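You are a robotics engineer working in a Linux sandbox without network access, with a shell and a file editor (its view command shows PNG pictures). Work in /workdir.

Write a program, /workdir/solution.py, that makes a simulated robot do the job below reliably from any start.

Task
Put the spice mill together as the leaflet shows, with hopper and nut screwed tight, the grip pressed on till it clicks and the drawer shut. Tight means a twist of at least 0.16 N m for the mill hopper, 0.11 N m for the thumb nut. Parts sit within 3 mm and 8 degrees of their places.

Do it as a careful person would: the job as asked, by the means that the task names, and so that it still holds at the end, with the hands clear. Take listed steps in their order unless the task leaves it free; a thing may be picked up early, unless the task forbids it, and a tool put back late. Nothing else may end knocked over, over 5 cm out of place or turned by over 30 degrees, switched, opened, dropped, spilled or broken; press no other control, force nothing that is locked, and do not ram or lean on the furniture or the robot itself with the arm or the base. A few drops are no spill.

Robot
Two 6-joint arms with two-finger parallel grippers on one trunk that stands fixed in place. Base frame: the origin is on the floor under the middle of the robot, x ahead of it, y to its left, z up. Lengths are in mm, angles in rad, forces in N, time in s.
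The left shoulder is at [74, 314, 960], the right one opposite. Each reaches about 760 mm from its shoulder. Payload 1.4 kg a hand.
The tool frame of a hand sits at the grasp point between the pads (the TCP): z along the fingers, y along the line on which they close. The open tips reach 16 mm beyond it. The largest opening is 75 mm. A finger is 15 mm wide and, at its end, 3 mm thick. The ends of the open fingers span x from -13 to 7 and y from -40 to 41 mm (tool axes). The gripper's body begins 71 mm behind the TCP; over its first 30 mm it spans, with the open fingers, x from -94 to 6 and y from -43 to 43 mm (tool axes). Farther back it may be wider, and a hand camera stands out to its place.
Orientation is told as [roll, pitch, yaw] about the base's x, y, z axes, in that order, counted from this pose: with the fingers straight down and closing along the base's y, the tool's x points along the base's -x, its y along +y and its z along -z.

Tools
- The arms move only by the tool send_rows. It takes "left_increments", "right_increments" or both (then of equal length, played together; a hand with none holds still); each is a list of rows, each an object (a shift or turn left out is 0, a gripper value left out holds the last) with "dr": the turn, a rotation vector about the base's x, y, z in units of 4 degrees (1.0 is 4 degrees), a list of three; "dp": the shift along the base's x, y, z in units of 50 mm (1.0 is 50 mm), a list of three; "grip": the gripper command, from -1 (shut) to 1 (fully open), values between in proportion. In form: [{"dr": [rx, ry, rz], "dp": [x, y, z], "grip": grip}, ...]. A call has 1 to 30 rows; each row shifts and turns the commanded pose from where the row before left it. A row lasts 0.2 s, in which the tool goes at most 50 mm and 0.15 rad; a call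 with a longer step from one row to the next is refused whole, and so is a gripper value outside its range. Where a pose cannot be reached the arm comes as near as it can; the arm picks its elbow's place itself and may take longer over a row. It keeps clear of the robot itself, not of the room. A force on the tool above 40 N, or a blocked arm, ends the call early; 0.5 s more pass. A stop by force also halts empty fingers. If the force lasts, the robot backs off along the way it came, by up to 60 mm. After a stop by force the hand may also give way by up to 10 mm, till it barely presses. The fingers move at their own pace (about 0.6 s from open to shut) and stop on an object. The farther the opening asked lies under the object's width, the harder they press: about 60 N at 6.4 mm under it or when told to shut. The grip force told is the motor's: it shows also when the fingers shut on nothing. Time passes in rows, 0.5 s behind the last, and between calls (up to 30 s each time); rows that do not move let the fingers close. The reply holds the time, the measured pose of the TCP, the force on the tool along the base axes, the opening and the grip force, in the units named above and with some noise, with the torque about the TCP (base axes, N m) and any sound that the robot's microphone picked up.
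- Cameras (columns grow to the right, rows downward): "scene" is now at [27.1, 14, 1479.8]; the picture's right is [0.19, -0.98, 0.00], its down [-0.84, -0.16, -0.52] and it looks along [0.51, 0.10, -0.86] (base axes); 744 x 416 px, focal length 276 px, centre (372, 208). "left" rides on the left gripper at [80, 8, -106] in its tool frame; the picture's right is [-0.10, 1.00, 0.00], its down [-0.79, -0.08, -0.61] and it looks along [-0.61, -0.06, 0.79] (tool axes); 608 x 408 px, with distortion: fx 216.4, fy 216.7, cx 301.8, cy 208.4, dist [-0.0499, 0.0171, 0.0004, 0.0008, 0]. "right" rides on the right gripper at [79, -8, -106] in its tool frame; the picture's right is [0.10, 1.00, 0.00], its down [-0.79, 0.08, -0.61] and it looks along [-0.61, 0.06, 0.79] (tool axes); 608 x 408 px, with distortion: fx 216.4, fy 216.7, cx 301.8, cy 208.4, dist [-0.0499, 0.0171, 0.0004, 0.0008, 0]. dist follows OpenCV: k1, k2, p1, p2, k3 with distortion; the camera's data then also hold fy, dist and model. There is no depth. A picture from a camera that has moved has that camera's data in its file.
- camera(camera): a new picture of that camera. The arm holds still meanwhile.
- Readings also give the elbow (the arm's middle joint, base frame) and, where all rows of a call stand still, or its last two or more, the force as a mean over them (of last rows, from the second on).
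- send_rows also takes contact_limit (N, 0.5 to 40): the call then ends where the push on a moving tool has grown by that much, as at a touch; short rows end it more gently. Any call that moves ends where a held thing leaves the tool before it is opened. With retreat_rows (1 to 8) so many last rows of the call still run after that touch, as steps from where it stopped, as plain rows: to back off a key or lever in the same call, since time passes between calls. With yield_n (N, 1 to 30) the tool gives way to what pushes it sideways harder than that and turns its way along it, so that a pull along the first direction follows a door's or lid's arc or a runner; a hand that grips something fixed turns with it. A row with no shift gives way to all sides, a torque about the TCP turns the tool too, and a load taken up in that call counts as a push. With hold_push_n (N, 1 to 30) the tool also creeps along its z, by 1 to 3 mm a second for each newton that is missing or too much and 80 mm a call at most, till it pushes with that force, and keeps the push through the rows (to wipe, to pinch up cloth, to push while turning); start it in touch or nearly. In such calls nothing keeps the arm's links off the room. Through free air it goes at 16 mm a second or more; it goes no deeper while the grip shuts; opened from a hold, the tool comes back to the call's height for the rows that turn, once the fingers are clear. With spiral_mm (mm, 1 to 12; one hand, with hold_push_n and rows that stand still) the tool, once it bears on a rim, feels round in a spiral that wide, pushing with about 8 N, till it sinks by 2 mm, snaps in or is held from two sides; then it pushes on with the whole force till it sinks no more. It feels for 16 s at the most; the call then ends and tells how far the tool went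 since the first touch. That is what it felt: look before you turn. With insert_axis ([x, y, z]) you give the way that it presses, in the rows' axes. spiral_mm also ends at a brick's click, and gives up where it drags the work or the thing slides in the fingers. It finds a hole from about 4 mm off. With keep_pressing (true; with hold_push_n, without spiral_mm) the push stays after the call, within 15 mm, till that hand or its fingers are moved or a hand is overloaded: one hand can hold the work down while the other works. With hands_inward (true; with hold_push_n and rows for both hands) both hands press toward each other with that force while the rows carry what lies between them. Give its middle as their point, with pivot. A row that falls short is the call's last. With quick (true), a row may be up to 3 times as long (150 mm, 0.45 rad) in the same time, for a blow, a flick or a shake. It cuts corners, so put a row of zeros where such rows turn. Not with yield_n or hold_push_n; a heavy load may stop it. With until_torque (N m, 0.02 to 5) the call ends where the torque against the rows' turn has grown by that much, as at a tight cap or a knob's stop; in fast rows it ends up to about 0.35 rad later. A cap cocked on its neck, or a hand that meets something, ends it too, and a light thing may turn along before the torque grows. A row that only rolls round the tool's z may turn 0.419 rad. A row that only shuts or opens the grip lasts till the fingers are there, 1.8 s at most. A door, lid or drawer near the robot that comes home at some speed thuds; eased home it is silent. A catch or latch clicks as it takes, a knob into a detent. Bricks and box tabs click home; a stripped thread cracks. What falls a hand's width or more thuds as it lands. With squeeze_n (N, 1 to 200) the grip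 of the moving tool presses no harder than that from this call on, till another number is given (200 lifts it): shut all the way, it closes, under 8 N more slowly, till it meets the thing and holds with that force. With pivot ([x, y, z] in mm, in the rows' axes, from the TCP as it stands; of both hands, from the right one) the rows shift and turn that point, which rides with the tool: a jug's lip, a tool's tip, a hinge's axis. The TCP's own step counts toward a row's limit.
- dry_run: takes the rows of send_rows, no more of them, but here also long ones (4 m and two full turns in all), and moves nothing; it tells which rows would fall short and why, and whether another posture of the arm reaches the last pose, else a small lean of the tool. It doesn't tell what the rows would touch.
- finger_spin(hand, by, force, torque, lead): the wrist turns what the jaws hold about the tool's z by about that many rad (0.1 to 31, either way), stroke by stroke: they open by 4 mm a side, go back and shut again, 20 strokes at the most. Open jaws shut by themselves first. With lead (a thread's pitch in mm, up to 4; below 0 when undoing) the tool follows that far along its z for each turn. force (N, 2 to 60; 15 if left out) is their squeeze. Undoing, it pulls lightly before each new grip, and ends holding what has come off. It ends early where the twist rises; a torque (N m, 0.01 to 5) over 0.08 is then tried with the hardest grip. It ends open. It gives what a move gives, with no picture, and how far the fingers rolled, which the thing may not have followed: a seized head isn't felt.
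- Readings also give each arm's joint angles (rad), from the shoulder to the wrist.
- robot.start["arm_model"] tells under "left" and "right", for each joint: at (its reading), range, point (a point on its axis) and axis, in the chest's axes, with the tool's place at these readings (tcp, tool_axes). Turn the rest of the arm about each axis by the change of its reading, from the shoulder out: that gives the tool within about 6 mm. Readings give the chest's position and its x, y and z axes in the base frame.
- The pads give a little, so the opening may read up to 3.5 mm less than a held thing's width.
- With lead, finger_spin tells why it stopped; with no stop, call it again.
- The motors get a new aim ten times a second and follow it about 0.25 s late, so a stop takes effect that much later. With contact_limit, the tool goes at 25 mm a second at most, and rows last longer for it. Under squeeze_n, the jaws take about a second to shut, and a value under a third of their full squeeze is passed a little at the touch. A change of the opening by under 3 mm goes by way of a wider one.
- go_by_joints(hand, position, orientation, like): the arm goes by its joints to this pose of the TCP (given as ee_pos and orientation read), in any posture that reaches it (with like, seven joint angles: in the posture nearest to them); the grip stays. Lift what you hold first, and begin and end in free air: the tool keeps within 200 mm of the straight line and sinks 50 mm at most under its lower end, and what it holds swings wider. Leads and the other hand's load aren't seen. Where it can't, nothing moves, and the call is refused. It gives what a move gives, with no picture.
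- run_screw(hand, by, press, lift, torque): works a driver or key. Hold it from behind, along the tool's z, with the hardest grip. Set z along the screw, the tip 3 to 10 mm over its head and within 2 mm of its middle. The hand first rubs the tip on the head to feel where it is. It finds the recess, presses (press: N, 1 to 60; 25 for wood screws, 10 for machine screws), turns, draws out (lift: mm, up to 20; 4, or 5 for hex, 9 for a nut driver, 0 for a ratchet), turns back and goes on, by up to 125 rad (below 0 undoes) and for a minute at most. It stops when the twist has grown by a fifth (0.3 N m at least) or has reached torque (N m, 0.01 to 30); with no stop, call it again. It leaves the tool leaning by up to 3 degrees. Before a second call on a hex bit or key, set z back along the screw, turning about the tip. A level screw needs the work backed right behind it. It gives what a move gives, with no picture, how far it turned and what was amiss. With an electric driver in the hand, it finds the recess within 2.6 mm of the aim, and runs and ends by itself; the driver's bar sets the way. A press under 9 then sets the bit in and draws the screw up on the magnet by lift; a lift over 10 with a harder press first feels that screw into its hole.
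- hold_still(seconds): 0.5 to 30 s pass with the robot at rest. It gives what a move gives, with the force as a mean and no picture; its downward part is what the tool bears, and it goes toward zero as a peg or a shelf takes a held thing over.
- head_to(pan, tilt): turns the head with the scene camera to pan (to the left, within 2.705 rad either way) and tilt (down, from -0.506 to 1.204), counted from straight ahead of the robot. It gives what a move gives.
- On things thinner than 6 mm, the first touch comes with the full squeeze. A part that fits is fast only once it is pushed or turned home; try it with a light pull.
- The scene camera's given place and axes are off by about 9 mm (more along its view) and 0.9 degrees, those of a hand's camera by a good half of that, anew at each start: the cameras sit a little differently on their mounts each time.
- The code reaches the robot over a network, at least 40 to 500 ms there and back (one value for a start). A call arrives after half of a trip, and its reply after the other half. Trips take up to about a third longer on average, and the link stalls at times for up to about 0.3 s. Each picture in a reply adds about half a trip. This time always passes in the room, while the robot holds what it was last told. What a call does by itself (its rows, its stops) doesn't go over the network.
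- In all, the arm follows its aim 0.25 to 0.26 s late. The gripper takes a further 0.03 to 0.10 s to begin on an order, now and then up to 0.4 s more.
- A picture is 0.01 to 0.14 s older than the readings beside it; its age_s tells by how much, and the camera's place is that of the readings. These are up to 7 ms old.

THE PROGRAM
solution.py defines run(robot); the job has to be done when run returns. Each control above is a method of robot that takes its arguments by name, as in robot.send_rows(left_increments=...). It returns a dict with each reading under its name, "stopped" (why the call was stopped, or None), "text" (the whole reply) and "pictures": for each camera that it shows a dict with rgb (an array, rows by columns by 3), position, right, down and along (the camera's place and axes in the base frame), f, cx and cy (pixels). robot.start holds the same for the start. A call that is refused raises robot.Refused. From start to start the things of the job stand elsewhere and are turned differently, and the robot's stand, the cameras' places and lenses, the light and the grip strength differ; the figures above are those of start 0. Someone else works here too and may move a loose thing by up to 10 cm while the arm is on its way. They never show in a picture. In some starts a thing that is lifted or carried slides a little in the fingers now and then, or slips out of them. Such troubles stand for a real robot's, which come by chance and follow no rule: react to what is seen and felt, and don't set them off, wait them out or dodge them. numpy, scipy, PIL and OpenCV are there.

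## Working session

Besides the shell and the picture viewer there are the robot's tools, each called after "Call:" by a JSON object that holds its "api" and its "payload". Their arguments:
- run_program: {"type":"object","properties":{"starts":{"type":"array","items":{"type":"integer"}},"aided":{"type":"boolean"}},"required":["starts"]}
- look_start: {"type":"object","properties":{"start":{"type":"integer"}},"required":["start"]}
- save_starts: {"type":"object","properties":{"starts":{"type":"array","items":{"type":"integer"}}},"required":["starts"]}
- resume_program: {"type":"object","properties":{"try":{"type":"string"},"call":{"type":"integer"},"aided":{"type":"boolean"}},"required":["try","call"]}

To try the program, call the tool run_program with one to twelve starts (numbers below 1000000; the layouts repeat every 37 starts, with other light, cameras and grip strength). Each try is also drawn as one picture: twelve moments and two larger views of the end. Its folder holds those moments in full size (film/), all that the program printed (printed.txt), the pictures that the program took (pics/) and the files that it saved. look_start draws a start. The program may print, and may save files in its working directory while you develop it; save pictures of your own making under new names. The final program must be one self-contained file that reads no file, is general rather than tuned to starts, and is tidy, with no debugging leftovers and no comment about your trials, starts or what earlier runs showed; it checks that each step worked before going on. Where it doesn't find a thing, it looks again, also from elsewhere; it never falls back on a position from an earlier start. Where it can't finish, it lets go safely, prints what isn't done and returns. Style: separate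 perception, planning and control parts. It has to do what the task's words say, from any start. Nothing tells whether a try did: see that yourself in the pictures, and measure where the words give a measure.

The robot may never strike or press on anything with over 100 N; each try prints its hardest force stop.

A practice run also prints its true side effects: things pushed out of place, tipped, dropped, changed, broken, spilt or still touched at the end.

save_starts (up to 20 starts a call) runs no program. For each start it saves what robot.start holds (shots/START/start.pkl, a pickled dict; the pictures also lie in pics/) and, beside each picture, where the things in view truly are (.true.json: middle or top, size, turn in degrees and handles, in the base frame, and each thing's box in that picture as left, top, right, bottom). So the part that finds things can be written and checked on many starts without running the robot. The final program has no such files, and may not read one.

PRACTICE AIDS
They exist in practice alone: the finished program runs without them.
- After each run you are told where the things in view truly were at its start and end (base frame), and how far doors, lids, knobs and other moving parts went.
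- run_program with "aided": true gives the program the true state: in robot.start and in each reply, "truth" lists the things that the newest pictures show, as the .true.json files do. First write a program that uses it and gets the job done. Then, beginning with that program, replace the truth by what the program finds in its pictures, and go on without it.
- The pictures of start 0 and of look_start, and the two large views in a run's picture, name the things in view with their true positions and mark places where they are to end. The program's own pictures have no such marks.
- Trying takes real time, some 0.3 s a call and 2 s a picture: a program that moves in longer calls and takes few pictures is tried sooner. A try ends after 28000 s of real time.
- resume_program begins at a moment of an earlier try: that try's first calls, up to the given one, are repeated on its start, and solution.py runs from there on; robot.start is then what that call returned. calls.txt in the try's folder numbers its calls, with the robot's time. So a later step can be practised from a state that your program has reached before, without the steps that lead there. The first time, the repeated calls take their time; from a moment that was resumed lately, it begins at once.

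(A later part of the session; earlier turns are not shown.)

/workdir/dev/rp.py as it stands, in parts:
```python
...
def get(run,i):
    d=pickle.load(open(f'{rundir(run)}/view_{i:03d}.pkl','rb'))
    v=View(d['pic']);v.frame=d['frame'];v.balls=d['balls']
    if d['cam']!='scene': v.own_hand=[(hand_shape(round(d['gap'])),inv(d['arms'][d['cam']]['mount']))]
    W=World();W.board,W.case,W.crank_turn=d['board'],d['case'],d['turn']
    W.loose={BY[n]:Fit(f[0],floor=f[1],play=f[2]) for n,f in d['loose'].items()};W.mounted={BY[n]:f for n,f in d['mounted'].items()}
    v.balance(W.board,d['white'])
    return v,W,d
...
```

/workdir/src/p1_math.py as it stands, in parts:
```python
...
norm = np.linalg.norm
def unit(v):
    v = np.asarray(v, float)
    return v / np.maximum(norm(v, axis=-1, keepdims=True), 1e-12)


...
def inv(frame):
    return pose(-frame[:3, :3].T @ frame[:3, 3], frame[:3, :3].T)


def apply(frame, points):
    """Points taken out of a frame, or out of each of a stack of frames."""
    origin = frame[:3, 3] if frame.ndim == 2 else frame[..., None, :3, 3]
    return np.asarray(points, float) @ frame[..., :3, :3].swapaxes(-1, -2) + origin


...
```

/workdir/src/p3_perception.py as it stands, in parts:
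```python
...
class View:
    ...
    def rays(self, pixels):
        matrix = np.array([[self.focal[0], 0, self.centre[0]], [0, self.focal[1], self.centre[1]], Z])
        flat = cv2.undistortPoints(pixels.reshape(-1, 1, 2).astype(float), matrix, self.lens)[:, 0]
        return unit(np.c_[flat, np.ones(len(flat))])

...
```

View /workdir/v/a.png

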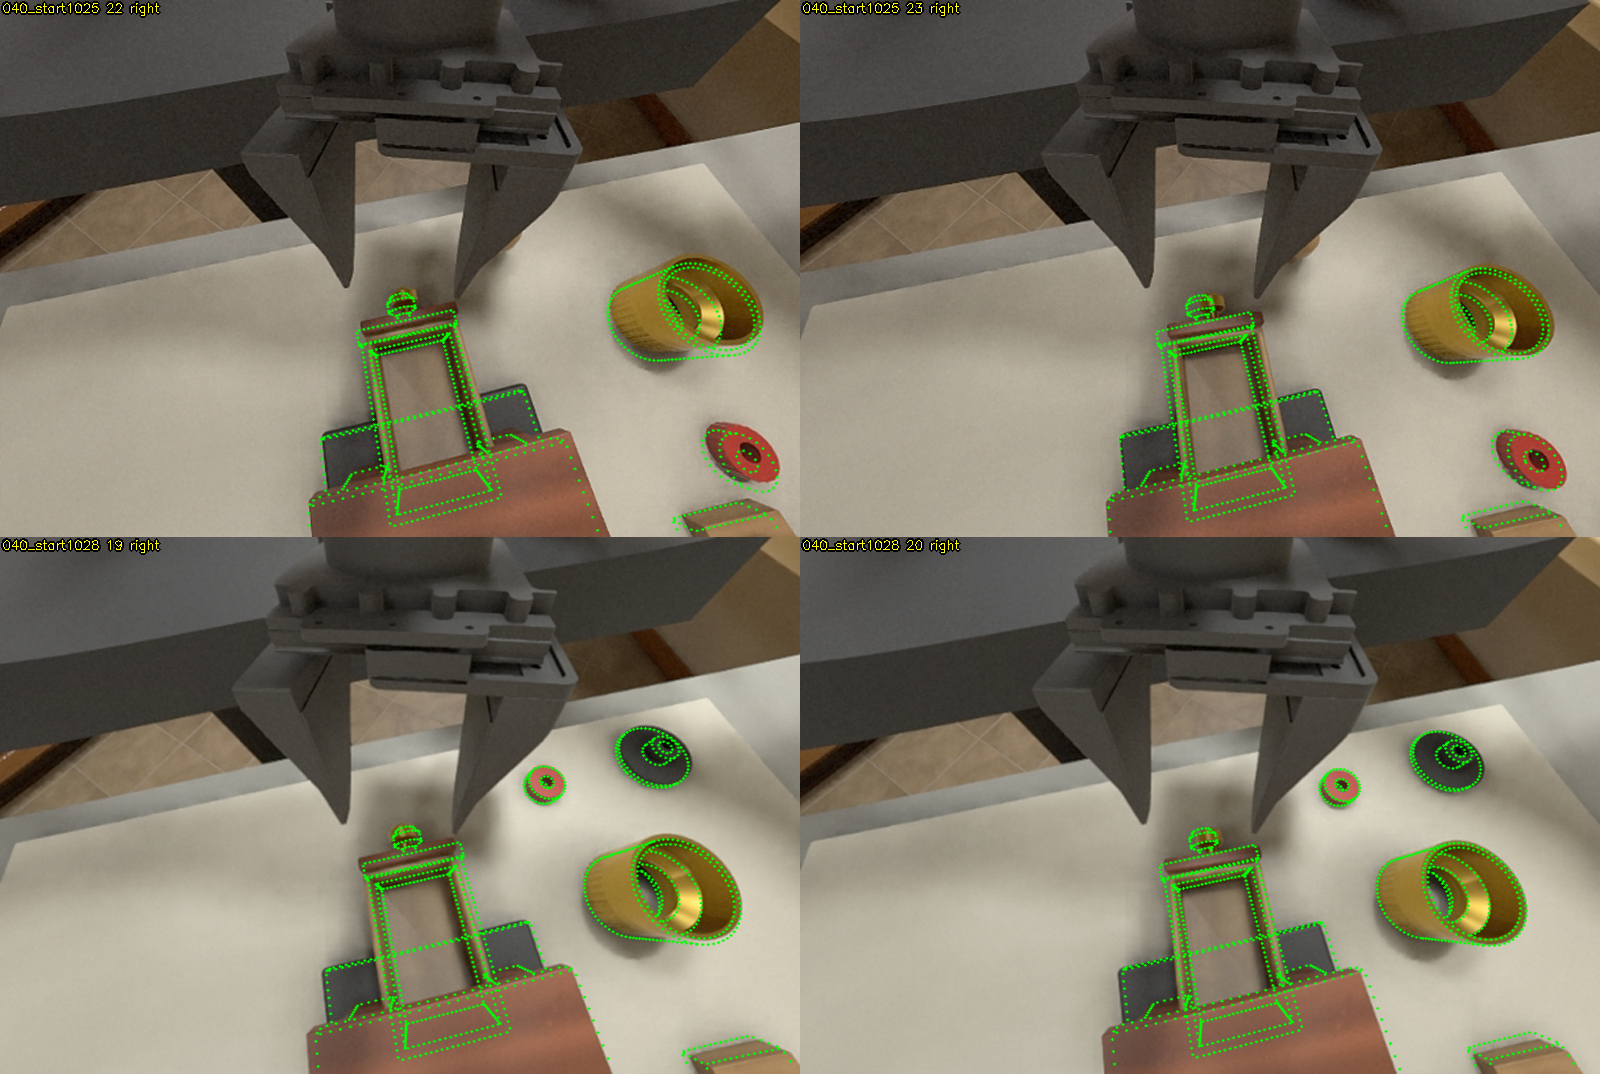

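```bash
cd /workdir; sed -n 77,560p src/p3_perception.py
```

```text
            clear &= (np.dot(centre, centre) - along ** 2 > radius ** 2) | (along < 0) | (along > ranges)
        seen[seen] = clear
        return seen

    def free_for(self, shape, points, others):
        """Which points are open to view and not before something of this shape's colours."""
        flat = points.reshape(-1, 3)
        behind = np.isin(self.cast(others, unit(flat))[2], shape.materials)
        return (self.open_to(flat, others) & ~behind).reshape(points.shape[:-1])

    @staticmethod
    def sample(image, pixels, method=cv2.INTER_LINEAR):
        grid = pixels.astype(np.float32).reshape(len(pixels), -1, 2)
        values = cv2.remap(image, grid, None, method, borderMode=cv2.BORDER_REPLICATE)
        return values.reshape(pixels.shape[:-1] + image.shape[2:])

    def balance(self, board, usual=None):
        """Takes the board as white, and rates every pixel's likeness to each material."""
        grid = np.mgrid[-160:161:10, -310:311:10, 0:1].reshape(3, -1).T
        points = apply(inv(self.frame) @ board, grid)
        pixels = self.project(points[self.open_to(points, [])])
        self.white = usual
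        if len(pixels) > 150 or usual is None:
            colours = self.sample(self.rgb, pixels) if len(pixels) else self.rgb.reshape(-1, 3)
            ranked = colours[np.argsort(colours.sum(1))]
            self.white = np.median(ranked[len(ranked) * 6 // 10:], axis=0)
        features = colour_features(cv2.GaussianBlur(self.rgb, (0, 0), 0.6), self.white)
        odds = np.full((len(PALETTE) + 1,) + features.shape[:2], 0.3, np.float32)
        for material, row in PALETTE.items():
            mean, spread = np.float32(row).reshape(2, 3)
            odds[material] = (1 + (((features - mean) / spread) ** 2).sum(-1) / 5) ** -4 / spread.prod()
        self.likeness = like = odds / odds.max(0)
        like[BLACK], like[IRON] = np.maximum(like[[BLACK, IRON]], 0.45 * like[[IRON, BLACK]])
        like[BRASS] = np.maximum(like[BRASS], 0.35 * like[BEECH])
        self.plain = like[[CREAM, SLATE, STEEL]].max(0)


def spread(shift, turn, axes=np.eye(3), lever=(0, 0, 0)):
    """Covariance of a step: shifts and turns along these axes, the turns about a point that
    lies `lever` short of the thing's middle."""
    mixing = np.kron(np.eye(2), axes)
    mixing[:3, 3:] = np.cross(axes.T, lever).T
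    return mixing * np.r_[shift * np.ones(3), turn * np.ones(3)] ** 2 @ mixing.T


def apparent(material, facing, rays):
    """The red lacquer shows no colour of its own where it is seen at a flat angle."""
    return np.where((material == RED) & (abs((facing * rays).sum(-1)) < 0.3), UNKNOWN, material)


def outline(view, shape, frame, others):
    """Visible edge points of a thing: places in the camera's frame, pixels, normals in the
    picture, and the materials on both sides."""
    relative = inv(view.frame) @ frame
    pixel = norm(apply(relative, shape.middle)) / view.focal[0]
    spacing = max(2.5 * pixel, shape.radius / 25)
    edges = [edge for solid in shape.solids for edge in solid.edges(inv(relative)[:3, 3], spacing)]
    points = apply(relative, np.vstack([edge[0] for edge in edges]))
    tangents = np.vstack([edge[1] for edge in edges]) @ relative[:3, :3].T
    things = [(shape, frame)] + others
    seen = view.open_to(points - 0.4 * unit(points), things)
    points, pixels = points[seen], view.project(points[seen])
    if not len(points):
        return points, pixels, pixels, np.zeros((2, 0), int)
    normals = unit(view.project(points + 0.1 * tangents[seen]) - pixels)[:, ::-1] * [1, -1]
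    rays = view.rays(np.vstack([pixels - 0.8 * normals, pixels + 0.8 * normals]))
    depth, facing, material, owner, rays = (side.reshape(2, -1, *side.shape[1:])
                                            for side in (*view.cast(things, rays), rays))
    depth = np.minimum(depth, 1e6)
    real = ((material[0] != material[1]) | ((facing[0] * facing[1]).sum(1) < 0.8)
            | (abs(depth[0] - depth[1]) > 4 + 3 * pixel)) & (owner == 0).any(0)
    real &= ~((owner > 0) & (depth < norm(points, axis=1) + 1)).any(0)
    real &= (owner[0] == owner[1]) | (material[0] != material[1])
    return points[real], pixels[real], normals[real], apparent(material, facing, rays)[:, real]


def edge_peaks(view, pixels, normals, materials, reach):
    """Along each normal: where the picture has edges, and how well each suits the materials."""
    steps = np.arange(-reach - 3, reach + 3.01, 0.5)
    line = pixels[:, None] + steps[:, None] * normals[:, None]
    aside = normals[:, None, ::-1] * [1, -1]
    profile = sum(view.sample(view.rgb, line + k * aside, cv2.INTER_CUBIC) for k in (-1, 0, 1)) / 3
    profile = ndimage.gaussian_filter1d(profile, 1.0, axis=1)
    slope = norm(profile[:, 2:] - profile[:, :-2], axis=2) / np.sqrt(3)
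    before, here, after = slope[:, 3:-5], slope[:, 4:-4], slope[:, 5:-3]
    strength = (here / (0.04 * profile[:, 5:-5].mean(2) + 2.5)) ** 2
    weight = np.where((here > before) & (here >= after), strength / (1 + strength), 0)
    weight *= np.minimum(1, 2 * here / (here.max(1, keepdims=True) + 1e-6))
    width, height = np.array(view.rgb.shape[1::-1]) - 1
    columns, rows = np.moveaxis(np.clip(line.round().astype(int), 0, [width, height]), -1, 0)
    for material, part in zip(materials, (np.s_[:, 1:-9], np.s_[:, 9:-1])):
        like = view.likeness[material[:, None], rows, columns][part]
        weight *= np.where(material[:, None] == UNKNOWN, 1, 0.3 + 0.7 * like)
    finer = 0.25 * (before - after) / np.minimum(before - 2 * here + after, -1e-6)
    return steps[5:-5] + np.clip(finer, -0.5, 0.5), weight


@dataclass
class Fit:
    """A thing's pose; `support` is the share of its edges that the pictures bear out."""
    frame: np.ndarray
    support: float = 0.0
    information: np.ndarray = None
    score: float = 0.0
    floor: float = None
    play: float = 0.0
    odds: float = 1.0


def refine(sights, frame, covariance, widths=(3, 2, 1.3, 0.9, 0.8), floor=None, give=1.4):
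    """Draws a pose onto the edges in the pictures.  `sights` are (view, shape, other things);
    the pose keeps to its prior covariance and, if given, within about `give` of the floor height."""
    start, prior, body = frame, np.linalg.inv(covariance + 1e-9 * np.eye(6)), sights[0][1]
    support, information = 0.0, np.zeros((6, 6))
    for width in widths:
        middle, found = apply(frame, body.middle), []
        for view, shape, others in sights:
            points, pixels, normals, materials = outline(view, shape, frame, others)
            if len(points):
                slope = np.stack([((view.project(points + 0.01 * axis) - pixels) * normals).sum(1)
                                  for axis in view.frame[:3, :3]], 1) / 0.01
                found.append((np.c_[slope, np.cross(apply(view.frame, points) - middle, slope)],
                              *edge_peaks(view, pixels, normals, materials, int(2.5 * width + 1.5))))
        if sum(len(rows) for rows, _, _ in found) < 8:
            return Fit(frame, 0.0, np.zeros((6, 6)))
        rows, offsets, weights = (np.vstack(column) for column in zip(*found))
        held, pull = prior.copy(), -prior @ step_between(start, frame, apply(start, body.middle))
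        if floor is not None:
            held[2, 2] += give ** -2
            pull[2] += give ** -2 * (floor - apply(frame, body.corners)[:, 2].min())
        step = np.zeros(6)
        for _ in range(6):
            near = weights * np.exp(-0.5 * ((offsets - (rows @ step)[:, None]) / width) ** 2)
            total = near.sum(1) + 1e-9
            trust = total / (total + 0.12)
            weighted = rows.T * trust / (3 * width ** 2)
            information = weighted @ rows
            step = np.linalg.solve(information + held, weighted @ ((near * offsets).sum(1) / total) + pull)
        frame, support = stepped(frame, step, middle), trust.mean()
    return Fit(frame, support, information)


class Window:
    """A small upright picture cut out around a point, to be matched with drawings of a thing."""
    HALF, SLIDE = 20, 13

    def __init__(self, view, shape, point, others, slide=SLIDE):
        self.view, self.shape, self.slide = view, shape, slide
        self.point = apply(inv(view.frame), point)
        self.cell = shape.radius / (self.HALF - 3)
        axes = rot(swing(Z, unit(self.point)))
        down, right = np.mgrid[-self.HALF - slide:self.HALF + slide + 1,
                               -self.HALF - slide:self.HALF + slide + 1] * self.cell
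        self.grid = self.point + right[..., None] * axes[:, 0] + down[..., None] * axes[:, 1]
        pixels = view.project(self.grid)
        self.like = {m: view.sample(view.likeness[m], pixels) for m in shape.materials}
        self.clear = view.free_for(shape, self.grid, others).astype(np.float32)
        foreign = 1 - view.sample(view.plain, pixels)
        self.any = np.max([*self.like.values(), 0.5 * foreign], axis=0) * self.clear

    def match(self, frame):
        """Overlap of the thing's drawing with its colours, and the pose slid to the best one."""
        size, inner = 2 * self.HALF + 1, slice(self.slide, self.slide + 2 * self.HALF + 1)
        rays = unit(self.grid[inner, inner].reshape(-1, 3))
        _, facing, material, _ = cast([(self.shape, inv(self.view.frame) @ frame)], rays)
        drawn = apparent(material, facing, rays).reshape(size, size)
        body = (material > 0).astype(np.float32).reshape(size, size)
        band = cv2.dilate(body, np.ones((7, 7), np.uint8)) - body

        def summed(image, mask):
            return cv2.matchTemplate(image, mask.astype(np.float32), cv2.TM_CCORR)

        inside = sum(summed(like * self.clear, drawn == m) for m, like in self.like.items())
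        area = 0.8 * summed(self.clear, drawn > 0) + 0.2 * (drawn > 0).sum()
        shares = inside / (area + summed(self.any, band) + 1)
        row, column = np.unravel_index(shares.argmax(), shares.shape)
        ray = unit(self.view.frame[:3, :3] @ self.grid[row + self.HALF, column + self.HALF])
        return shares[row, column], ray


def overlap(view, shape, frame, others, slide=1):
    """How well the picture's colours bear out a thing at this pose."""
    return max(Window(view, shape, apply(frame, shape.middle), others, slide).match(frame)[0], 0)


def rated(fit, view, shape, others):
    """The fit with its score, in which edges and colours count alike.  Bare steel has so little
    colour that its edges count for more."""
    share = 0.2 if shape.colour == STEEL else 0.5
    fit.score = fit.odds * fit.support ** (1 - share) * overlap(view, shape, fit.frame, others) ** share
    return fit


def right_way_up(view, part, fit, others):
    """A tube has the same outline both ways up, so its inner edges have to decide; for a crank on
    its side, the pale pin has to."""
    if part not in (ring, hopper) and not (part is crank and fit.frame[2, 2] < 0.5):
        return fit
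    flip = pose(2 * (CRANK_ARM if part is crank else part.shape.middle)[2] * Z, about(0, np.pi))
    same, reverse = (refine([(view, part.shape, others)], frame, spread(1, 0.01), (2, 1.3, 0.9, 0.8))
                     for frame in (fit.frame, fit.frame @ flip))
    if reverse.support < max(max(fit.support, same.support) + 0.045, 0.6):
        return fit
    return rated(replace(fit, frame=reverse.frame, support=reverse.support), view, part.shape, others)


def standing(shape, rotation, eye, ray, floor):
    """The pose with this rotation that stands on the floor and has its middle on the ray."""
    height = floor + ((shape.middle - shape.corners) @ rotation[2]).max()
    return pose(eye + ray * (height - eye[2]) / min(ray[2], -0.05) - rotation @ shape.middle, rotation)


def board_edge(board, point):
    """How far a point lies outside the board's nearest edge, and that edge's outward direction."""
    local = apply(inv(board), point)[:2]
    beyond = abs(local) - BOARD.high[:2]
    axis = beyond.argmax()
    return beyond[axis], board[:3, axis] * np.sign(local[axis])


def ways_to_lie(part, board, point):
    """Rotations in which a part may lie here: with the floor, the play in its tilt, and odds."""
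    beyond, outward = board_edge(board, point)
    yaws = np.arange(24) * np.pi / 12
    upright = [np.eye(3)] if part.is_round else list(about(2, yaws))
    floor = BOARD_TOP if beyond < 0 else TABLE_TOP
    ways = [(rotation, floor, 0.004, 1.0) for rotation in upright]
    if part is spindle:
        in_block = norm((point - (board @ BLOCK_ON_BOARD)[:3, 3])[:2]) < 60
        ways = [(np.eye(3), floor + BLOCK_FLOOR, 0.03, 1.0 if in_block else 0.85)]
    rolled = [about(2, yaw) @ about(0, roll) for roll in part.rolls
              for yaw in (yaws[:1] if part.is_round and roll == HEAD else yaws[::2])]
    ways += [(rotation, floor, 0.04, 0.93) for rotation in rolled]
    if -8 < beyond < part.shape.radius and part is not spindle:
        tilts = (0.2, 0.45, 0.75) + part.rolls[:part.is_round] if part is not drawer else (0.18,)
        ways += [(rot(tilt * np.cross(Z, outward)) @ rotation, TABLE_TOP, 0.12, 0.96)
                 for tilt in tilts for rotation in upright]
        ways += [(rotation, TABLE_TOP + BOARD_TOP - floor, 0.004, 0.98) for rotation in upright]
    if abs(beyond) < part.shape.radius and part in (crank, spindle, grip):
        ways += [(rot(0.15 * np.cross(Z, outward)) @ rotation, TABLE_TOP, 0.12, 0.93) for rotation in rolled]
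    return ways


def blobs(view, shape, region, others, count):
    """Places in a region (frame, lowest and highest x and y) where the thing's main colour
    gathers in about the thing's size."""
    frame, low, high = region
    cell, height = max(3.0, shape.radius / 8), shape.middle[2] - 3
    grid = np.mgrid[low[0]:high[0]:cell, low[1]:high[1]:cell, height:height + 1][..., 0]
    grid = apply(frame, np.moveaxis(grid, 0, -1))
    points = apply(inv(view.frame), grid)
    clear, pixels = view.free_for(shape, points, others), view.project(points)
    like = view.sample(view.likeness[shape.colour], pixels) * clear
    size = 0.4 * np.prod(shape.high - shape.low) ** (1 / 3) / cell
    gathered = ndimage.gaussian_filter(like, size) - ndimage.gaussian_filter(like, 2.5 * size)
    peaks = (gathered == ndimage.maximum_filter(gathered, int(2 * size) + 1)) & clear
    peaks &= gathered > max(0.03, 0.2 * gathered.max())
    return grid[peaks][np.argsort(-gathered[peaks])[:count]]


def rest_on_floor(view, shape, guess, others):
    """Draws a guess at how a thing lies onto the picture, and scores it."""
    fit = refine([(view, shape, others)], guess.frame, spread(6, (guess.play, guess.play, 0.2)),
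                 floor=guess.floor)
    fit.floor, fit.play, fit.odds = guess.floor, guess.play, guess.odds
    return rated(fit, view, shape, others)


def sharpened(view, shape, fit, others):
    """From close by a thing's size tells its range, and the camera's height needn't be trusted."""
    prior = spread(12, (fit.play, fit.play, 0.2))
    fits = [refine([(view, shape, others)], fit.frame, prior, widths, fit.floor, 4)
            for widths in ((1.3, 0.9, 0.8), (4, 3, 2, 1.3, 0.9, 0.8))]
    return max((rated(replace(fit, frame=new.frame, support=new.support), view, shape, others) for new in fits),
               key=lambda fit: fit.score)


def detect(view, shape, ways, region, others, count):
    """Searches a region for a thing; `ways(point)` says how it may lie there."""
    eye, guesses = view.frame[:3, 3], []
    for point in blobs(view, shape, region, others, count):
        window, ray, here = Window(view, shape, point, others), unit(point - eye), []
        for rotation, floor, play, odds in ways(point):
            value, slid = window.match(standing(shape, rotation, eye, ray, floor))
            here.append(Fit(standing(shape, rotation, eye, slid, floor), score=value * odds,
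                            floor=floor, play=play, odds=odds))
        here.sort(key=lambda guess: -guess.score)
        tried = 12 if shape is CRANK else 5
        guesses += here[:tried] + [guess for guess in here[tried:] if guess.odds == 1][:1]
    least = 0.72 * max((guess.score for guess in guesses), default=0)
    return [rest_on_floor(view, shape, guess, others) for guess in guesses if guess.score > least]


def visibility(view, shape, frame, others):
    """The share of a thing that is open to view."""
    return view.open_to(apply(inv(view.frame) @ frame, shape.skin(shape.radius / 2)), others).mean()


def locate(views, shape, ways, region, others, count=4):
    """The pose of a thing that all these views bear out best."""
    found = [fit for view in views for fit in detect(view, shape, ways, region, others, count)
             if within(region, apply(fit.frame, shape.middle))]
    distinct = []
    for fit in sorted(found, key=lambda fit: -fit.score):
        if len(distinct) < 7 and not any(alike(shape, fit.frame, other.frame) for other in distinct):
            distinct.append(fit)
    return max((confirmed(views, shape, fit, others) for fit in distinct),
               key=lambda fit: fit.score * (0.85 if sunk(region, shape, fit) else 1), default=Fit(None))


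def sunk(region, shape, fit):
    """Whether a thing would stick in the board."""
    return fit.frame is None or SLAB.distance(apply(inv(region[0]) @ fit.frame, shape.skin(8)), 1).min() < -7


def within(region, point):
    frame, low, high = region
    local = apply(inv(frame), point)[:2]
    return (local > low - 15).all() and (local < high + 15).all()


def alike(shape, a, b):
    middles = apply(np.array([a, b]), shape.middle[None])[:, 0]
    spin = 0 if len(shape.solids) == 1 else angle_between(a[:3, 0], b[:3, 0])
    return norm(middles[0] - middles[1]) < 6 and max(angle_between(a[:3, 2], b[:3, 2]), spin) < 0.15


def confirmed(views, shape, guess, others):
    """The guess as the best-placed view has it, with the mean score of all that can see it."""
    middle = apply(guess.frame, shape.middle)
    weights = np.array([visibility(view, shape, guess.frame, others) ** 2 * view.focal[0]
                        / norm(middle - view.frame[:3, 3]) for view in views])
    order = [index for index in np.argsort(-weights)[:3] if weights[index] > 0.1]
    if not order:
        return Fit(None)
    best = rest_on_floor(views[order[0]], shape, guess, others)
    scores = [best.score]
    for view in (views[index] for index in order[1:]):
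        fit = refine([(view, shape, others)], best.frame, spread(2, 0.02), (2, 1.3, 0.9))
        scores.append(best.odds * rated(fit, view, shape, others).score)
    best.score = np.average(scores, weights=weights[order])
    return best


def track(view, shape, frame, covariance, others, slide=Window.SLIDE):
    """Finds a thing whose pose is known to within a wide covariance."""
    middle, eye = apply(frame, shape.middle), view.frame[:3, 3]
    window = Window(view, shape, middle, others, slide)
    turns = np.linalg.cholesky(covariance[3:, 3:] + 1e-12 * np.eye(3)).T
    ray = unit(middle - eye)
    steps = [np.r_[ray * np.sqrt(ray @ covariance[:3, :3] @ ray), 0, 0, 0]]
    steps += [np.r_[0, 0, 0, turn] for turn in turns if norm(turn) > 0.03]
    guesses = []
    for step in [np.zeros(6)] + [size * step for step in steps for size in (-1.3, 1.3)]:
        guess = stepped(frame, step, middle)
        value, slid = window.match(guess)
        guesses.append((value, shifted(guess, (slid - ray) * norm(middle + step[:3] - eye))))
    guesses.sort(key=lambda guess: -guess[0])
    fits = [refine([(view, shape, others)], guess, covariance, (4, 3, 3, 2, 1.3, 0.9, 0.8))
            for _, guess in guesses[:3]]
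    return max((rated(fit, view, shape, others) for fit in fits), key=lambda fit: fit.score)


def best_of(view, shape, frames, priors, others, count=2):
    """Tries many poses as they are, and refines the best; `priors(frame)` is their covariance."""
    tried = [rated(refine([(view, shape, others)], frame, np.zeros((6, 6)), (1.5,)), view, shape, others)
             for frame in frames]
    tried.sort(key=lambda fit: -fit.score * fit.support)
    fits = [rated(refine([(view, shape, others)], fit.frame, priors(fit.frame), (2, 1.3, 0.9, 0.8)),
                  view, shape, others) for fit in tried[:count]]
    return max(fits, key=lambda fit: fit.score * fit.support)


def find_fingers(views, gaps, mount):
    """The pose of the fingers in the camera's frame, from pictures with several openings."""
    cuff = [(Shape(box((-110, 20), (-80, 80), (-90, -41), BLACK)), np.eye(4))]
    sights = [(view.seen_from(mount), fingers(gap), cuff) for view, gap in zip(views, gaps)]
    for view, _, _ in sights:
        view.own_hand = []
    fit = refine(sights, np.eye(4), spread((4, 5, 6), 0.004), (7, 6, 5, 4, 3, 2, 1.5, 1, 0.8))
    return Sighting(sights[0][0], sights[0][1], fit)


class Sighting:
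    """A fit as the camera has it, with the weight that it deserves in the calibration."""

    def __init__(self, view, shape, fit, wobble=(0.7, 0.002)):
        self.given, self.middle, self.support = view.given, shape.middle, fit.support
        self.seen = inv(view.frame) @ fit.frame
        axes = np.kron(np.eye(2), view.frame[:3, :3])
        sharp = axes.T @ fit.information @ axes
        blur = spread(*wobble, lever=apply(self.seen, shape.middle))
        values, vectors = np.linalg.eigh(sharp @ np.linalg.inv(np.eye(6) + blur @ sharp))
        self.root = np.sqrt(np.maximum(values, 0))[:, None] * vectors.T

    def misfit(self, expected):
        return self.root @ step_between(expected, self.seen, apply(self.seen, self.middle))


class Calibration:
    """Finds joint errors, camera mounts and the places of case and board that best explain
    all sightings of them."""
    MOUNT, NECK, PLACE = [4, 5, 6] + [0.005] * 3, [7] * 3 + [0.012] * 3, [30, 30, 0.05]

    def __init__(self, arms, case, board):
        self.arms, self.first = arms, {"case": case, "board": board}
        self.places, self.head = dict(self.first), np.eye(4)
        self.sightings = []
        self.scale = np.concatenate([Kinematics.SPREAD, self.MOUNT] * 2 + [self.NECK] + [self.PLACE] * 2)
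        self.values = np.zeros(len(self.scale))

    def add(self, camera, thing, sighting):
        self.sightings.append((camera, thing, sighting))

    def adopt(self, values):
        blocks = iter(np.split(values * self.scale, np.cumsum([10, 6, 10, 6, 6, 3])))
        for arm in self.arms.values():
            arm.errors, step = next(blocks), next(blocks)
            arm.mount = stepped(arm.given_mount, step, arm.given_mount[:3, 3])
        self.head = stepped(np.eye(4), next(blocks), np.zeros(3))
        for (thing, frame), (x, y, yaw) in zip(self.first.items(), blocks):
            self.places[thing] = shifted(frame, [x, y, 0]) @ spun(yaw)

    def camera(self, name, given):
        """Where a camera truly is."""
        if name not in self.arms:
            return given @ self.head
        arm = self.arms[name]
        return arm.true_pose(given @ inv(arm.given_mount)) @ arm.mount

    def misfits(self, values):
        self.adopt(values)
        return np.concatenate([values] + [
            sighting.misfit(inv(self.arms[camera].mount) if thing == "fingers"
                            else inv(self.camera(camera, sighting.given)) @ self.places[thing])
            for camera, thing, sighting in self.sightings])

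    def solve(self, rounds=3):
        """Gauss-Newton steps in which sightings that disagree with the rest count for less."""
        count = len(self.values)
        for index in range(rounds):
            misfits = self.misfits(self.values)
            slopes = np.array([self.misfits(self.values + 1e-4 * nudge) - misfits
                               for nudge in np.eye(count)]).T / 1e-4
            step, weights = np.zeros(count), np.ones(len(misfits))
            for _ in range(6):
                step = np.linalg.lstsq(slopes * weights[:, None], -misfits * weights, rcond=None)[0]
                left = ((misfits + slopes @ step)[count:].reshape(-1, 6) ** 2).sum(1)
                weights[count:] = np.repeat((1 + left / 15) ** -0.5, 6)
            self.values = self.values + step
        return norm(self.misfits(self.values)[count:].reshape(-1, 6), axis=1)


def find_board(view):
    """The board is the bright rectangle of known size on the table."""
    cell = 4.0
    grid = np.moveaxis(np.mgrid[40:900:cell, -750:850:cell, BOARD_TOP:BOARD_TOP + 1][..., 0], 0, -1)
    bright = np.log(view.sample(view.rgb.mean(2), view.project(apply(inv(view.frame), grid))) + 10)
    slopes = np.array(np.gradient(ndimage.gaussian_filter(bright, 1.5)))
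    slopes /= norm(slopes, axis=0) + 0.01
    offsets = np.moveaxis(np.mgrid[-100:101, -100:101, 0:1][..., 0], 0, -1) * cell
    rotations, votes = about(2, np.radians(np.arange(-30, 31, 1.5))), []
    for rotation in rotations:
        inside = (abs(offsets @ rotation)[..., :2] < BOARD.high[:2]).all(-1).astype(float)
        votes.append(sum(cv2.filter2D(slope, -1, kernel, borderType=cv2.BORDER_CONSTANT)
                         for slope, kernel in zip(slopes, np.gradient(inside))))
    peaks, fits = np.array(votes) == ndimage.maximum_filter(votes, 5), []
    for turn, row, column in np.argwhere(peaks)[np.argsort(-np.array(votes)[peaks])[:10]]:
        guess = pose(grid[row, column], rotations[turn])
        view.balance(guess)
        fits.append(refine([(view, BOARD, [])], guess, spread(10, 0.015), (4, 3, 2, 1.3, 0.9)))
    best = max(fits, key=lambda fit: fit.support)
    view.balance(best.frame)
    return best


def levelled(frame, height=BOARD_TOP):
    return pose([*frame[:2, 3], height], about(2, heading(frame[:3, 0])))
```

```bash
cd /workdir/dev; cat > t_leaf2.py <<'E'
from rp import *
v,W,d=get('040_start368',44)
px=np.array([(255,31),(381,48),(258,117),(364,130)])*1.24
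R=v.rays(px)@v.frame[:3,:3].T;e=v.frame[:3,3]
B=e+R[2:]*((740-e[2])/R[2:,2])[:,None];print(apply(inv(W.board),B))
w=norm(B[0]-B[1]);print(w)
# top corners: on vertical planes through bottom corners normal to the edge
n=unit(B[0]-B[1])
for r,b in zip(R[:2],B):
    t=((b-e)@n)/(r@n);print(apply(inv(W.board),e+r*t))
for h in np.arange(150,400,20):
    T=e+R[:2]*((740+h-e[2])/R[:2,2])[:,None];print(h,norm(T[0]-T[1]),apply(inv(W.board),T))
E
python3 t_leaf2.py; sed -n 1,31p ../src/p3_perception.py; grep -n "^class Hull" -A50 ../src/p1_math.py; grep -n "^def box" -A8 ../src/p1_math.py; grep -n "^class Shape" -A50 ../src/p1_math.py
```

```text
[[ 211.89  215.26  -12.  ]
 [ 216.38 -211.11  -12.  ]]
426.3866993057868
[350.18 216.71 257.5 ]
[ 401.65 -209.16  209.76]
150 515.5640083560295 [[ 532.92  284.28  138.  ]
 [ 508.44 -230.71  138.  ]]
170 498.2313756517515 [[ 502.33  272.97  158.  ]
 [ 478.68 -224.7   158.  ]]
190 480.8987429474736 [[ 471.75  261.66  178.  ]
 [ 448.92 -218.7   178.  ]]
210 463.56611024319585 [[ 441.17  250.35  198.  ]
 [ 419.16 -212.69  198.  ]]
230 446.233477538918 [[ 410.58  239.05  218.  ]
 [ 389.4  -206.68  218.  ]]
250 428.90084483464017 [[ 380.    227.74  238.  ]
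 [ 359.64 -200.68  238.  ]]
270 411.56821213036227 [[ 349.42  216.43  258.  ]
 [ 329.88 -194.67  258.  ]]
290 394.2355794260845 [[ 318.84  205.12  278.  ]
 [ 300.12 -188.67  278.  ]]
310 376.90294672180664 [[ 288.25  193.81  298.  ]
 [ 270.36 -182.66  298.  ]]
330 359.57031401752874 [[ 257.67  182.51  318.  ]
 [ 240.6  -176.66  318.  ]]
350 342.23768131325096 [[ 227.09  171.2   338.  ]
 [ 210.84 -170.65  338.  ]]
370 324.90504860897306 [[ 196.5   159.89  358.  ]
 [ 181.08 -164.65  358.  ]]
390 307.5724159046953 [[ 165.92  148.58  378.  ]
 [ 151.32 -158.64  378.  ]]


# ======================================================================================
# Perception
# ======================================================================================

# Each material's colour relative to the board: log brightness, redness and blueness,
# then the spread of these three.
PALETTE = {
    CREAM: (-0.05, 0.00, 0.00, 0.20, 0.025, 0.030),
    SLATE: (-0.33, -0.015, 0.03, 0.20, 0.025, 0.030),
    BLACK: (-1.55, -0.01, 0.06, 0.36, 0.040, 0.055),
    REDWOOD: (-1.15, 0.50, -0.25, 0.33, 0.070, 0.075),
    BEECH: (-0.70, 0.22, -0.34, 0.33, 0.050, 0.085),
    BRASS: (-1.05, 0.26, -1.00, 0.45, 0.085, 0.300),
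    RED: (-1.10, 0.95, -0.07, 0.30, 0.190, 0.060),
    IRON: (-1.00, 0.01, -0.015, 0.28, 0.028, 0.038),
    STEEL: (-0.55, 0.02, -0.01, 0.20, 0.032, 0.038),
}


def colour_features(rgb, white):
    logs = np.log(rgb / white + 0.03)
    return np.stack([logs.mean(-1), logs[..., 0] - logs[..., 1], logs[..., 2] - logs[..., 1]], -1)


def camera_frame(picture):
    axes = np.array([picture["right"], picture["down"], picture["along"]], float).T
    return pose(picture["position"], Rotation.from_matrix(axes).as_matrix())


128:class Hull:
129-    """A convex solid, given by its corners."""
130-
131-    def __init__(self, corners, material):
132-        self.corners, self.material = np.array(corners, float), material
133-        hull = ConvexHull(self.corners)
134-        self.planes = np.unique(hull.equations.round(6), axis=0)
135-        self.creases = []
136-        for i, others in enumerate(hull.neighbors):
137-            for j in others[others > i]:
138-                normals = hull.equations[[i, j], :3]
139-                if normals[0] @ normals[1] < 0.9999:
140-                    a, b = self.corners[np.intersect1d(hull.simplices[i], hull.simplices[j])]
141-                    self.creases.append((a, b, unit(normals.sum(0))))
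142-
143-    def placed(self, frame):
144-        return Hull(apply(frame, self.corners), self.material)
145-
146-    def cast(self, eye, rays):
147-        """Distance and surface normal where each ray meets the solid."""
148-        slope = rays @ self.planes[:, :3].T
149-        slope[slope == 0] = 1e-12
150-        t = -(self.planes[:, :3] @ eye + self.planes[:, 3]) / slope
151-        entries = np.where(slope < 0, t, -np.inf)
152-        near, far = entries.max(1), np.where(slope > 0, t, np.inf).min(1)
153-        return np.where((near < far) & (near > 0), near, np.inf), self.planes[entries.argmax(1), :3]
154-
155-    def distance(self, points):
156-        return (points @ self.planes[:, :3].T + self.planes[:, 3]).max(1)
157-
158-    def edges(self, eye, spacing):
159-        """Points on the edges, with their tangents and outward directions."""
160-        return [line_samples(a, b, out, spacing) for a, b, out in self.creases]
161-
162-
163-class Lathe:
164-    """A solid of revolution; its profile runs counter-clockwise through (radius, height)."""
165-
166-    def __init__(self, profile, material, place=None):
167-        self.profile, self.material = np.array(profile, float), material
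168-        self.place = np.eye(4) if place is None else place
169-        a, b = self.profile, np.roll(self.profile, -1, 0)
170-        normals = unit((b - a)[:, ::-1] * [1, -1])
171-        before = np.roll(normals, 1, 0)
172-        self.rings = [(p, unit(n + m), n, m) for p, n, m in zip(a, normals, before) if p[0] > 0]
173-        real = a[:, 0] + b[:, 0] > 0
174-        self.a, self.b, self.normals = a[real], b[real], normals[real]
175-        around = np.array([level(t) for t in np.arange(16) * np.pi / 8])
176-        self.corners = apply(self.place, np.vstack([r * around + z * Z for r, z in a]))
177-
178-    def placed(self, frame):
238:def box(xs, ys, zs, material):
239-    return Hull(list(itertools.product(xs, ys, zs)), material)
240-
241-
242-class Shape:
243-    """A rigid thing made of solids."""
244-
245-    def __init__(self, *solids):
246-        self.solids = solids
242:class Shape:
243-    """A rigid thing made of solids."""
244-
245-    def __init__(self, *solids):
246-        self.solids = solids
247-        self.balls = []
248-        for solid in solids:
249-            middle = (solid.corners.min(0) + solid.corners.max(0)) / 2
250-            self.balls.append((middle, 1.02 * norm(solid.corners - middle, axis=1).max()))
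251-        self.corners = np.vstack([solid.corners for solid in solids])
252-        self.low, self.high = self.corners.min(0), self.corners.max(0)
253-        self.middle = (self.low + self.high) / 2
254-        self.radius = norm(self.corners - self.middle, axis=1).max()
255-        bulk = np.bincount([solid.material for solid in solids],
256-                           [np.ptp(solid.corners, axis=0).prod() for solid in solids])
257-        self.materials, self.colour = np.flatnonzero(bulk), bulk.argmax()
258-
259-    def distance(self, points, within):
260-        """How far the points lie outside; exact only where that is less than `within`."""
261-        out = np.full(len(points), np.inf)
262-        within = np.broadcast_to(within, out.shape)
263-
264-        def close_to(corners, among):
265-            for axis in (2, 1, 0):
266-                values, margin = points[among, axis], within[among]
267-                among = among[(values > corners[:, axis].min() - margin)
268-                              & (values < corners[:, axis].max() + margin)]
269-            return among
270-
271-        around = close_to(self.corners, np.arange(len(points)))
272-        for solid in self.solids if len(around) else ():
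273-            near = close_to(solid.corners, around)
274-            out[near] = np.minimum(out[near], solid.distance(points[near]))
275-        return out
276-
277-    @functools.cache
278-    def skin(self, spacing):
279-        """Points spread over the edges of the solids, about one to a cube of this size."""
280-        points = np.vstack([edge[0] for solid in self.solids
281-                            for edge in solid.edges(1e4 * X, spacing / 2)] + [self.corners])
282-        points = points[np.argsort(-norm(points - self.middle, axis=1))]
283-        return points[np.unique((points / spacing).round(), axis=0, return_index=True)[1]]
284-
285-
286-def cast(things, rays):
287-    """Shoots rays from the origin at (shape, pose) pairs: distance, normal, material, thing."""
288-    depth, normals = np.full(len(rays), np.inf), np.zeros((len(rays), 3))
289-    material, owner = np.zeros(len(rays), int), np.full(len(rays), -1)
290-    for index, (shape, frame) in enumerate(things):
291-        eye, local = inv(frame)[:3, 3], rays @ frame[:3, :3]
292-        for solid, (middle, radius) in zip(shape.solids, shape.balls):
```

```bash
cd /workdir; cp -r src /tmp/src_bak9; grep -n "def swing_crank" -A18 /tmp/final_039.py; cat dev/ed.py; cat dev/spy.py | head -150; ls dev/t_*.py
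```

```text
2711:    def swing_crank(self, arm):
2712-        """Takes the crank round by its grip toward the direction that the leaflet shows."""
2713-        world = self.world
2714-        for _ in range(3):
2715-            start, axis = arm.pose, self.observer.look_at_crank(arm)[:3, 3]
2716-            angle = np.clip(crank_way(world), *self.mover.space(arm, crank, grip).free_turn(start, axis, 44))
2717-            if abs(angle) < 0.02:
2718-                break
2719-            arm.glide(*revolved(start, np.linspace(0, angle, int(abs(angle) / 0.1) + 2)[1:], axis))
2720-            world.crank_turn += wrap(heading(arm.held_pose[:3, 3] - axis)
2721-                                     - heading((start @ inv(arm.grasp))[:3, 3] - axis))
2722-            world.mounted.update({part: world.seat(part) for part in (crank, grip)})
2723-
2724-    def point_crank(self):
2725-        """Takes new holds on the grip for as long as the crank points elsewhere than on the leaflet."""
2726-        world, mover = self.world, self.mover
2727-        for _ in range(4):
2728-            name, grasp = plan_swing(mover.spaces(crank, grip), world) if abs(world.crank_turn) > 0.1 else (None, None)
2729-            if name is None:
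P1,P2,P3,P4,P5,P6=['/workdir/src/'+n for n in('p1_math.py','p2_models.py','p3_perception.py','p4_planning.py','p5_control.py','p6_job.py')]
def sub(path,a,b,count=1):
    s=open(path).read()
    assert a in s,(path,a[:60])
    open(path,'w').write(s.replace(a,b,count))
def cut(path,start,end,new):
    s=open(path).read();i=s.index(start);j=s.index(end,i) if end else len(s)
    open(path,'w').write(s[:i]+new+s[j:])
"""development logging only"""
import numpy as np,pickle,time,cv2
G=None;job=None;truth={};n=0;now=0;calls=0;last=None;LOG=[]
np.set_printoptions(precision=2,suppress=True,linewidth=200)
NM={'drawer':'spice drawer','ring burr':'ring burr','spindle':'burr spindle','hopper':'mill hopper','cover':'hopper cover','collar':'thrust collar','crank':'mill crank','thumb nut':'thumb nut','grip':'crank grip'}
def log(t,level=1):
    s='%4.0fs c%d #%d %s'%(now,calls,n-1,t)
    open('log.txt','a').write('%d %s\n'%(level,s))
def note(r):
    for t in r.get('truth') or []: truth[t['name']]=dict(t,pic=n)
def reply(body,r):
    global now,calls
    now=r['time'];calls+=1
    if r['stopped'] and 'torque' not in r['stopped'] or r.get('heard'): log('STOP %s heard %s'%(r['stopped'],r.get('heard')))
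    with open('calls.pkl','ab') as f: pickle.dump(dict(t=now,c=calls,**{h:dict(cmd=a.command,pose=a.read_pose,F=a.reading('ft_force'),M=a.reading('torque'),gap=a.gap,part=a.part and a.part.name) for h,a in body.arms.items()}),f)
    if now>LIMIT: abort('time')
LIMIT=1500;SETBACKS=6;aborted=False;setbacks=0
def abort(why):
    global aborted
    if not aborted: aborted=True;log('ABORT '+why);raise G['Impasse']('development limit: '+why)
def setback(s):
    global setbacks
    setbacks+=1;log('SETBACK %s'%s)
    if setbacks>=SETBACKS: abort('setbacks')
def picture(body,cam,r):
    global n,last,calls
    note(r);n+=1;calls+=1;last=r['pictures'][cam]
def view(body,cam,v):
    W=job.world
    d=dict(pic=last,cam=cam,frame=v.frame,balls=v.balls,white=v.white,gap=body.arms[cam].gap if cam!='scene' else None,truth=dict(truth),
      board=W.board,case=W.case,table=None,turn=W.crank_turn,loose={p.name:(f.frame,f.floor,f.play) for p,f in W.loose.items()},mounted={p.name:f for p,f in W.mounted.items()},
      arms={h:dict(pose=a.pose,mount=a.kin.mount,errors=a.kin.errors,given=a.kin.given_mount,base=a.kin.given_base,part=a.part and a.part.name,grasp=a.grasp,gap=a.gap) for h,a in body.arms.items()})
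    pickle.dump(d,open('view_%03d.pkl'%(n-1),'wb'))
def tw(W):
    T=truth.get('spice mill case')
    if T is None: return None
    return W.case@G['inv'](G['pose'](np.r_[T['centre'][:2],752],G['about'](2,np.radians(T['yaw'])))@G['pose']([0,5,0]))
def versus(W,p,F):
    t=truth.get(NM[p.name]);M=tw(W)
    if t is None or M is None: return ''
    e=G['apply'](F,p.shape.middle)-G['apply'](M,t['centre'])
    y='' if p.is_round else ' dyaw %.1f'%G['wrap'](np.degrees(G['heading'](F[:3,0])-G['heading'](M[:3,0]))-t['yaw'],360)
    return ' |true%s err %s tilt %s%s'%('' if t['pic']==n-1 else '(old)',e.round(1),t['tilt'],y)
def tilt(F): return np.degrees(np.arccos(np.clip(F[2,2],-1,1)))
def calibrated(body,W,mis):
    T=truth.get('spice mill case');log('calibrated max misfit %.1f mean %.1f case %s'%(mis.max(),mis.mean(),W.case[:3,3].round(1))+(' err %s'%(G['apply'](W.case,G['CASE'].middle)-T['centre']).round(1) if T else ''))
def found(W,p,f,tag):
    if f.frame is None: log('%s %s NONE'%(tag,p.name));return
    log('%s %s %.2f (%.2f) at %s tilt %.0f'%(tag,p.name,f.score,f.support,G['apply'](f.frame,p.shape.middle).round(),tilt(f.frame))+versus(W,p,f.frame))
def move(m):
    T=m.start@m.grasp.frame
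    log('MOVE %s %s %s hold %s pitch %.0f>%.0f gap %.0f cost %.1f to %s'%(m.part.name,m.arm,'mount' if m.mounts else 'ASIDE',m.grasp.hold.point,np.degrees(np.arctan2(-T[2,0],-T[2,2])),np.degrees(m.grasp.pitch),m.grasp.gap,m.cost,m.end[:3,3].round()))
def picked(W,a,miss): log('picked gap %.1f miss %s'%(a.gap,miss.round(1)))
def rel(a,A,B,p):
    c=a.pose[:3,1];h=G['unit'](np.cross(c,[0,0,1]));X=np.array([h,c,np.cross(h,c)]);s=G['step_between'](A,B,G['apply'](A,p.shape.middle))
    return '%s %s'%((X@s[:3]).round(1),np.degrees(X@s[3:]).round(1))
def held(W,a,E,f,s):
    p=a.part;log('held %.2f %s; wide %.2f %s'%(f.score,rel(a,E,f.frame,p),s.score,rel(a,E,s.frame,p))+versus(W,p,f.frame)+' own tilt %.1f'%tilt(f.frame))
def mill(W,a,f):
    s=G['step_between'](W.case,f.frame,G['apply'](W.case,[0,0,130]));log('mill %.2f %s %s'%(f.support,s[:3].round(1),np.degrees(s[3:]).round(2)))
def verified(W,p,f,off,t):
    T=truth.get(NM[p.name]);s=''
    if T: s=' |true foot %.1f (seat %.1f) tilt %s'%(T['foot_top_z'][0]-752,p.seat[2,3],T['tilt'])
    log('VERIFY %s %.2f off %s tilt %.1f'%(p.name,f.score,off.round(1),np.degrees(t))+s)
def crank(W,case,f):
    F=G['inv'](case)@f.frame;T=truth.get('mill crank');C=truth.get('spice mill case')
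    log('crank seen %.2f (%.2f) turn %.1f pin %s'%(f.score,f.support,np.degrees(G['heading'](F[:3,0])),G['apply'](F,[70,0,0]).round(1))+(' |true %.0f'%G['wrap'](T['yaw']-C['yaw'],360) if T and C else '')+(' '+lean() if G['nut'] in W.mounted else ''))
def end(j): import resource;log('END '+lean()+' cpu %.0f rss %.0f'%(time.process_time(),resource.getrusage(resource.RUSAGE_SELF).ru_maxrss/1e3))
FAULTS=[None];injected=False;dice=None
def fault(j,arm,end):
    global injected,dice,victim
    if dice is None: dice=np.random.default_rng();victim=FAULTS[dice.integers(len(FAULTS))]
    if injected or arm.part.name!=victim: return
    injected=True;c=j.world.case[:3,3];T=end.copy()
    T[:2,3]=(c+G['unit']((arm.pose[:3,3]-c)*[1,1,0])*dice.uniform(25,60))[:2];T[2,3]=max(T[2,3]+arm.part.entry+30,752+225)
    j.carry(arm,T);arm.send([arm.grip_row(60)]);log('INJECTED DROP at %s'%(T[:3,3]-c).round())
    arm.part,arm.sag=None,arm.bare_sag
    raise G['Setback']('injected drop of the '+victim)
TUMBLES=['crank','crank','crank','crank','drawer','drawer','spindle','cover','hopper','grip','thumb nut','ring burr'];tumbled=False;victim2=0
def tumble(j,arm):
    global tumbled,victim2
    if victim2==0: victim2=TUMBLES[np.random.default_rng().integers(len(TUMBLES))];log('VICTIM %s'%victim2)
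    if tumbled or arm.part.name!=victim2: return
    tumbled=True;P=arm.held_pose;mid=G['apply'](P,arm.part.shape.middle);rng=np.random.default_rng()
    from scipy.spatial.transform import Rotation as R
    axes=[P[:3,0] if victim2=='crank' else P[:3,1] if victim2=='drawer' else arm.pose[:3,1]]
    for ang in (1.35,1.1,0.9):
        for s in rng.permutation([-1,1]):
            for h in (45,70,100):
                M=G['pose'](np.r_[mid[:2],752+h],R.from_rotvec(axes[0]*ang*s).as_matrix())@G['pose'](-mid)
                F=M@arm.pose;q=arm.kin.inverse(F)
                if arm.kin.slack(q)<0.05: continue
                fl,fr=j.mover.space(arm).clearances(q[None],75)
                if not(fl[0]>10 and fr[0]>10) or G['apply'](M@P,arm.part.shape.corners)[:,2].min()<765: continue
                if not j.mover.reach(arm,F,None): continue
                name=arm.part.name;j.observer.last_seen[arm.part]=arm.pose[:3,3]
                arm.send([arm.grip_row(75)]);log('INJECTED TUMBLE %s ang %.2f h %d'%(name,ang*s,h))
                arm.part,arm.sag=None,arm.bare_sag
                raise G['Setback']('injected tumble of the '+name)
    log('NO TUMBLE POSSIBLE')
TUMBLES=[None]
def push(inward):
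    a,b=[(7,0),(7,4),(10,0),(10,4),(13,4)][np.random.default_rng().integers(5)]
    log('PUSH %d in %d up; %s'%(a,b,lean()));return a*inward+b*np.array([0,0,1.])
def pushed(arm,before,inward):
    d=(arm.pose-before)[:3,3];log('pushed in %.1f side %.1f up %.1f F %s'%(d@inward,d@np.cross([0,0,1],inward),d[2],arm.reading('ft_force')))
def lean():
    c=truth.get('spice mill case')
    if not c: return ''
    yaw=np.radians(c['yaw']);ax=np.array(c['centre'][:2])+5*np.array([-np.sin(yaw),np.cos(yaw)])
    return 'lean '+' '.join('%s%s'%(k[-5:],(np.array(truth[k]['centre'][:2])-ax).round()) for k in('hopper cover','thrust collar','thumb nut','crank grip') if k in truth)+' z %s'%truth['crank grip']['centre'][2]
dev/t_b.py
dev/t_board.py
dev/t_cal.py
dev/t_close.py
dev/t_crank.py
dev/t_crank2.py
dev/t_crank3.py
dev/t_fallen.py
dev/t_held.py
dev/t_held2.py
dev/t_knob.py
dev/t_leaf.py
dev/t_leaf2.py
dev/t_like.py
dev/t_noplan.py
dev/t_pal.py
dev/t_plan.py
dev/t_probe.py
dev/t_r.py
dev/t_regrip.py
dev/t_sag.py
dev/t_scene.py
dev/t_scores.py
dev/t_stiff.py
dev/t_swing.py
dev/t_top.py
dev/t_why.py
dev/t_wide.py
dev/t_x.py
dev/t_y.py
```

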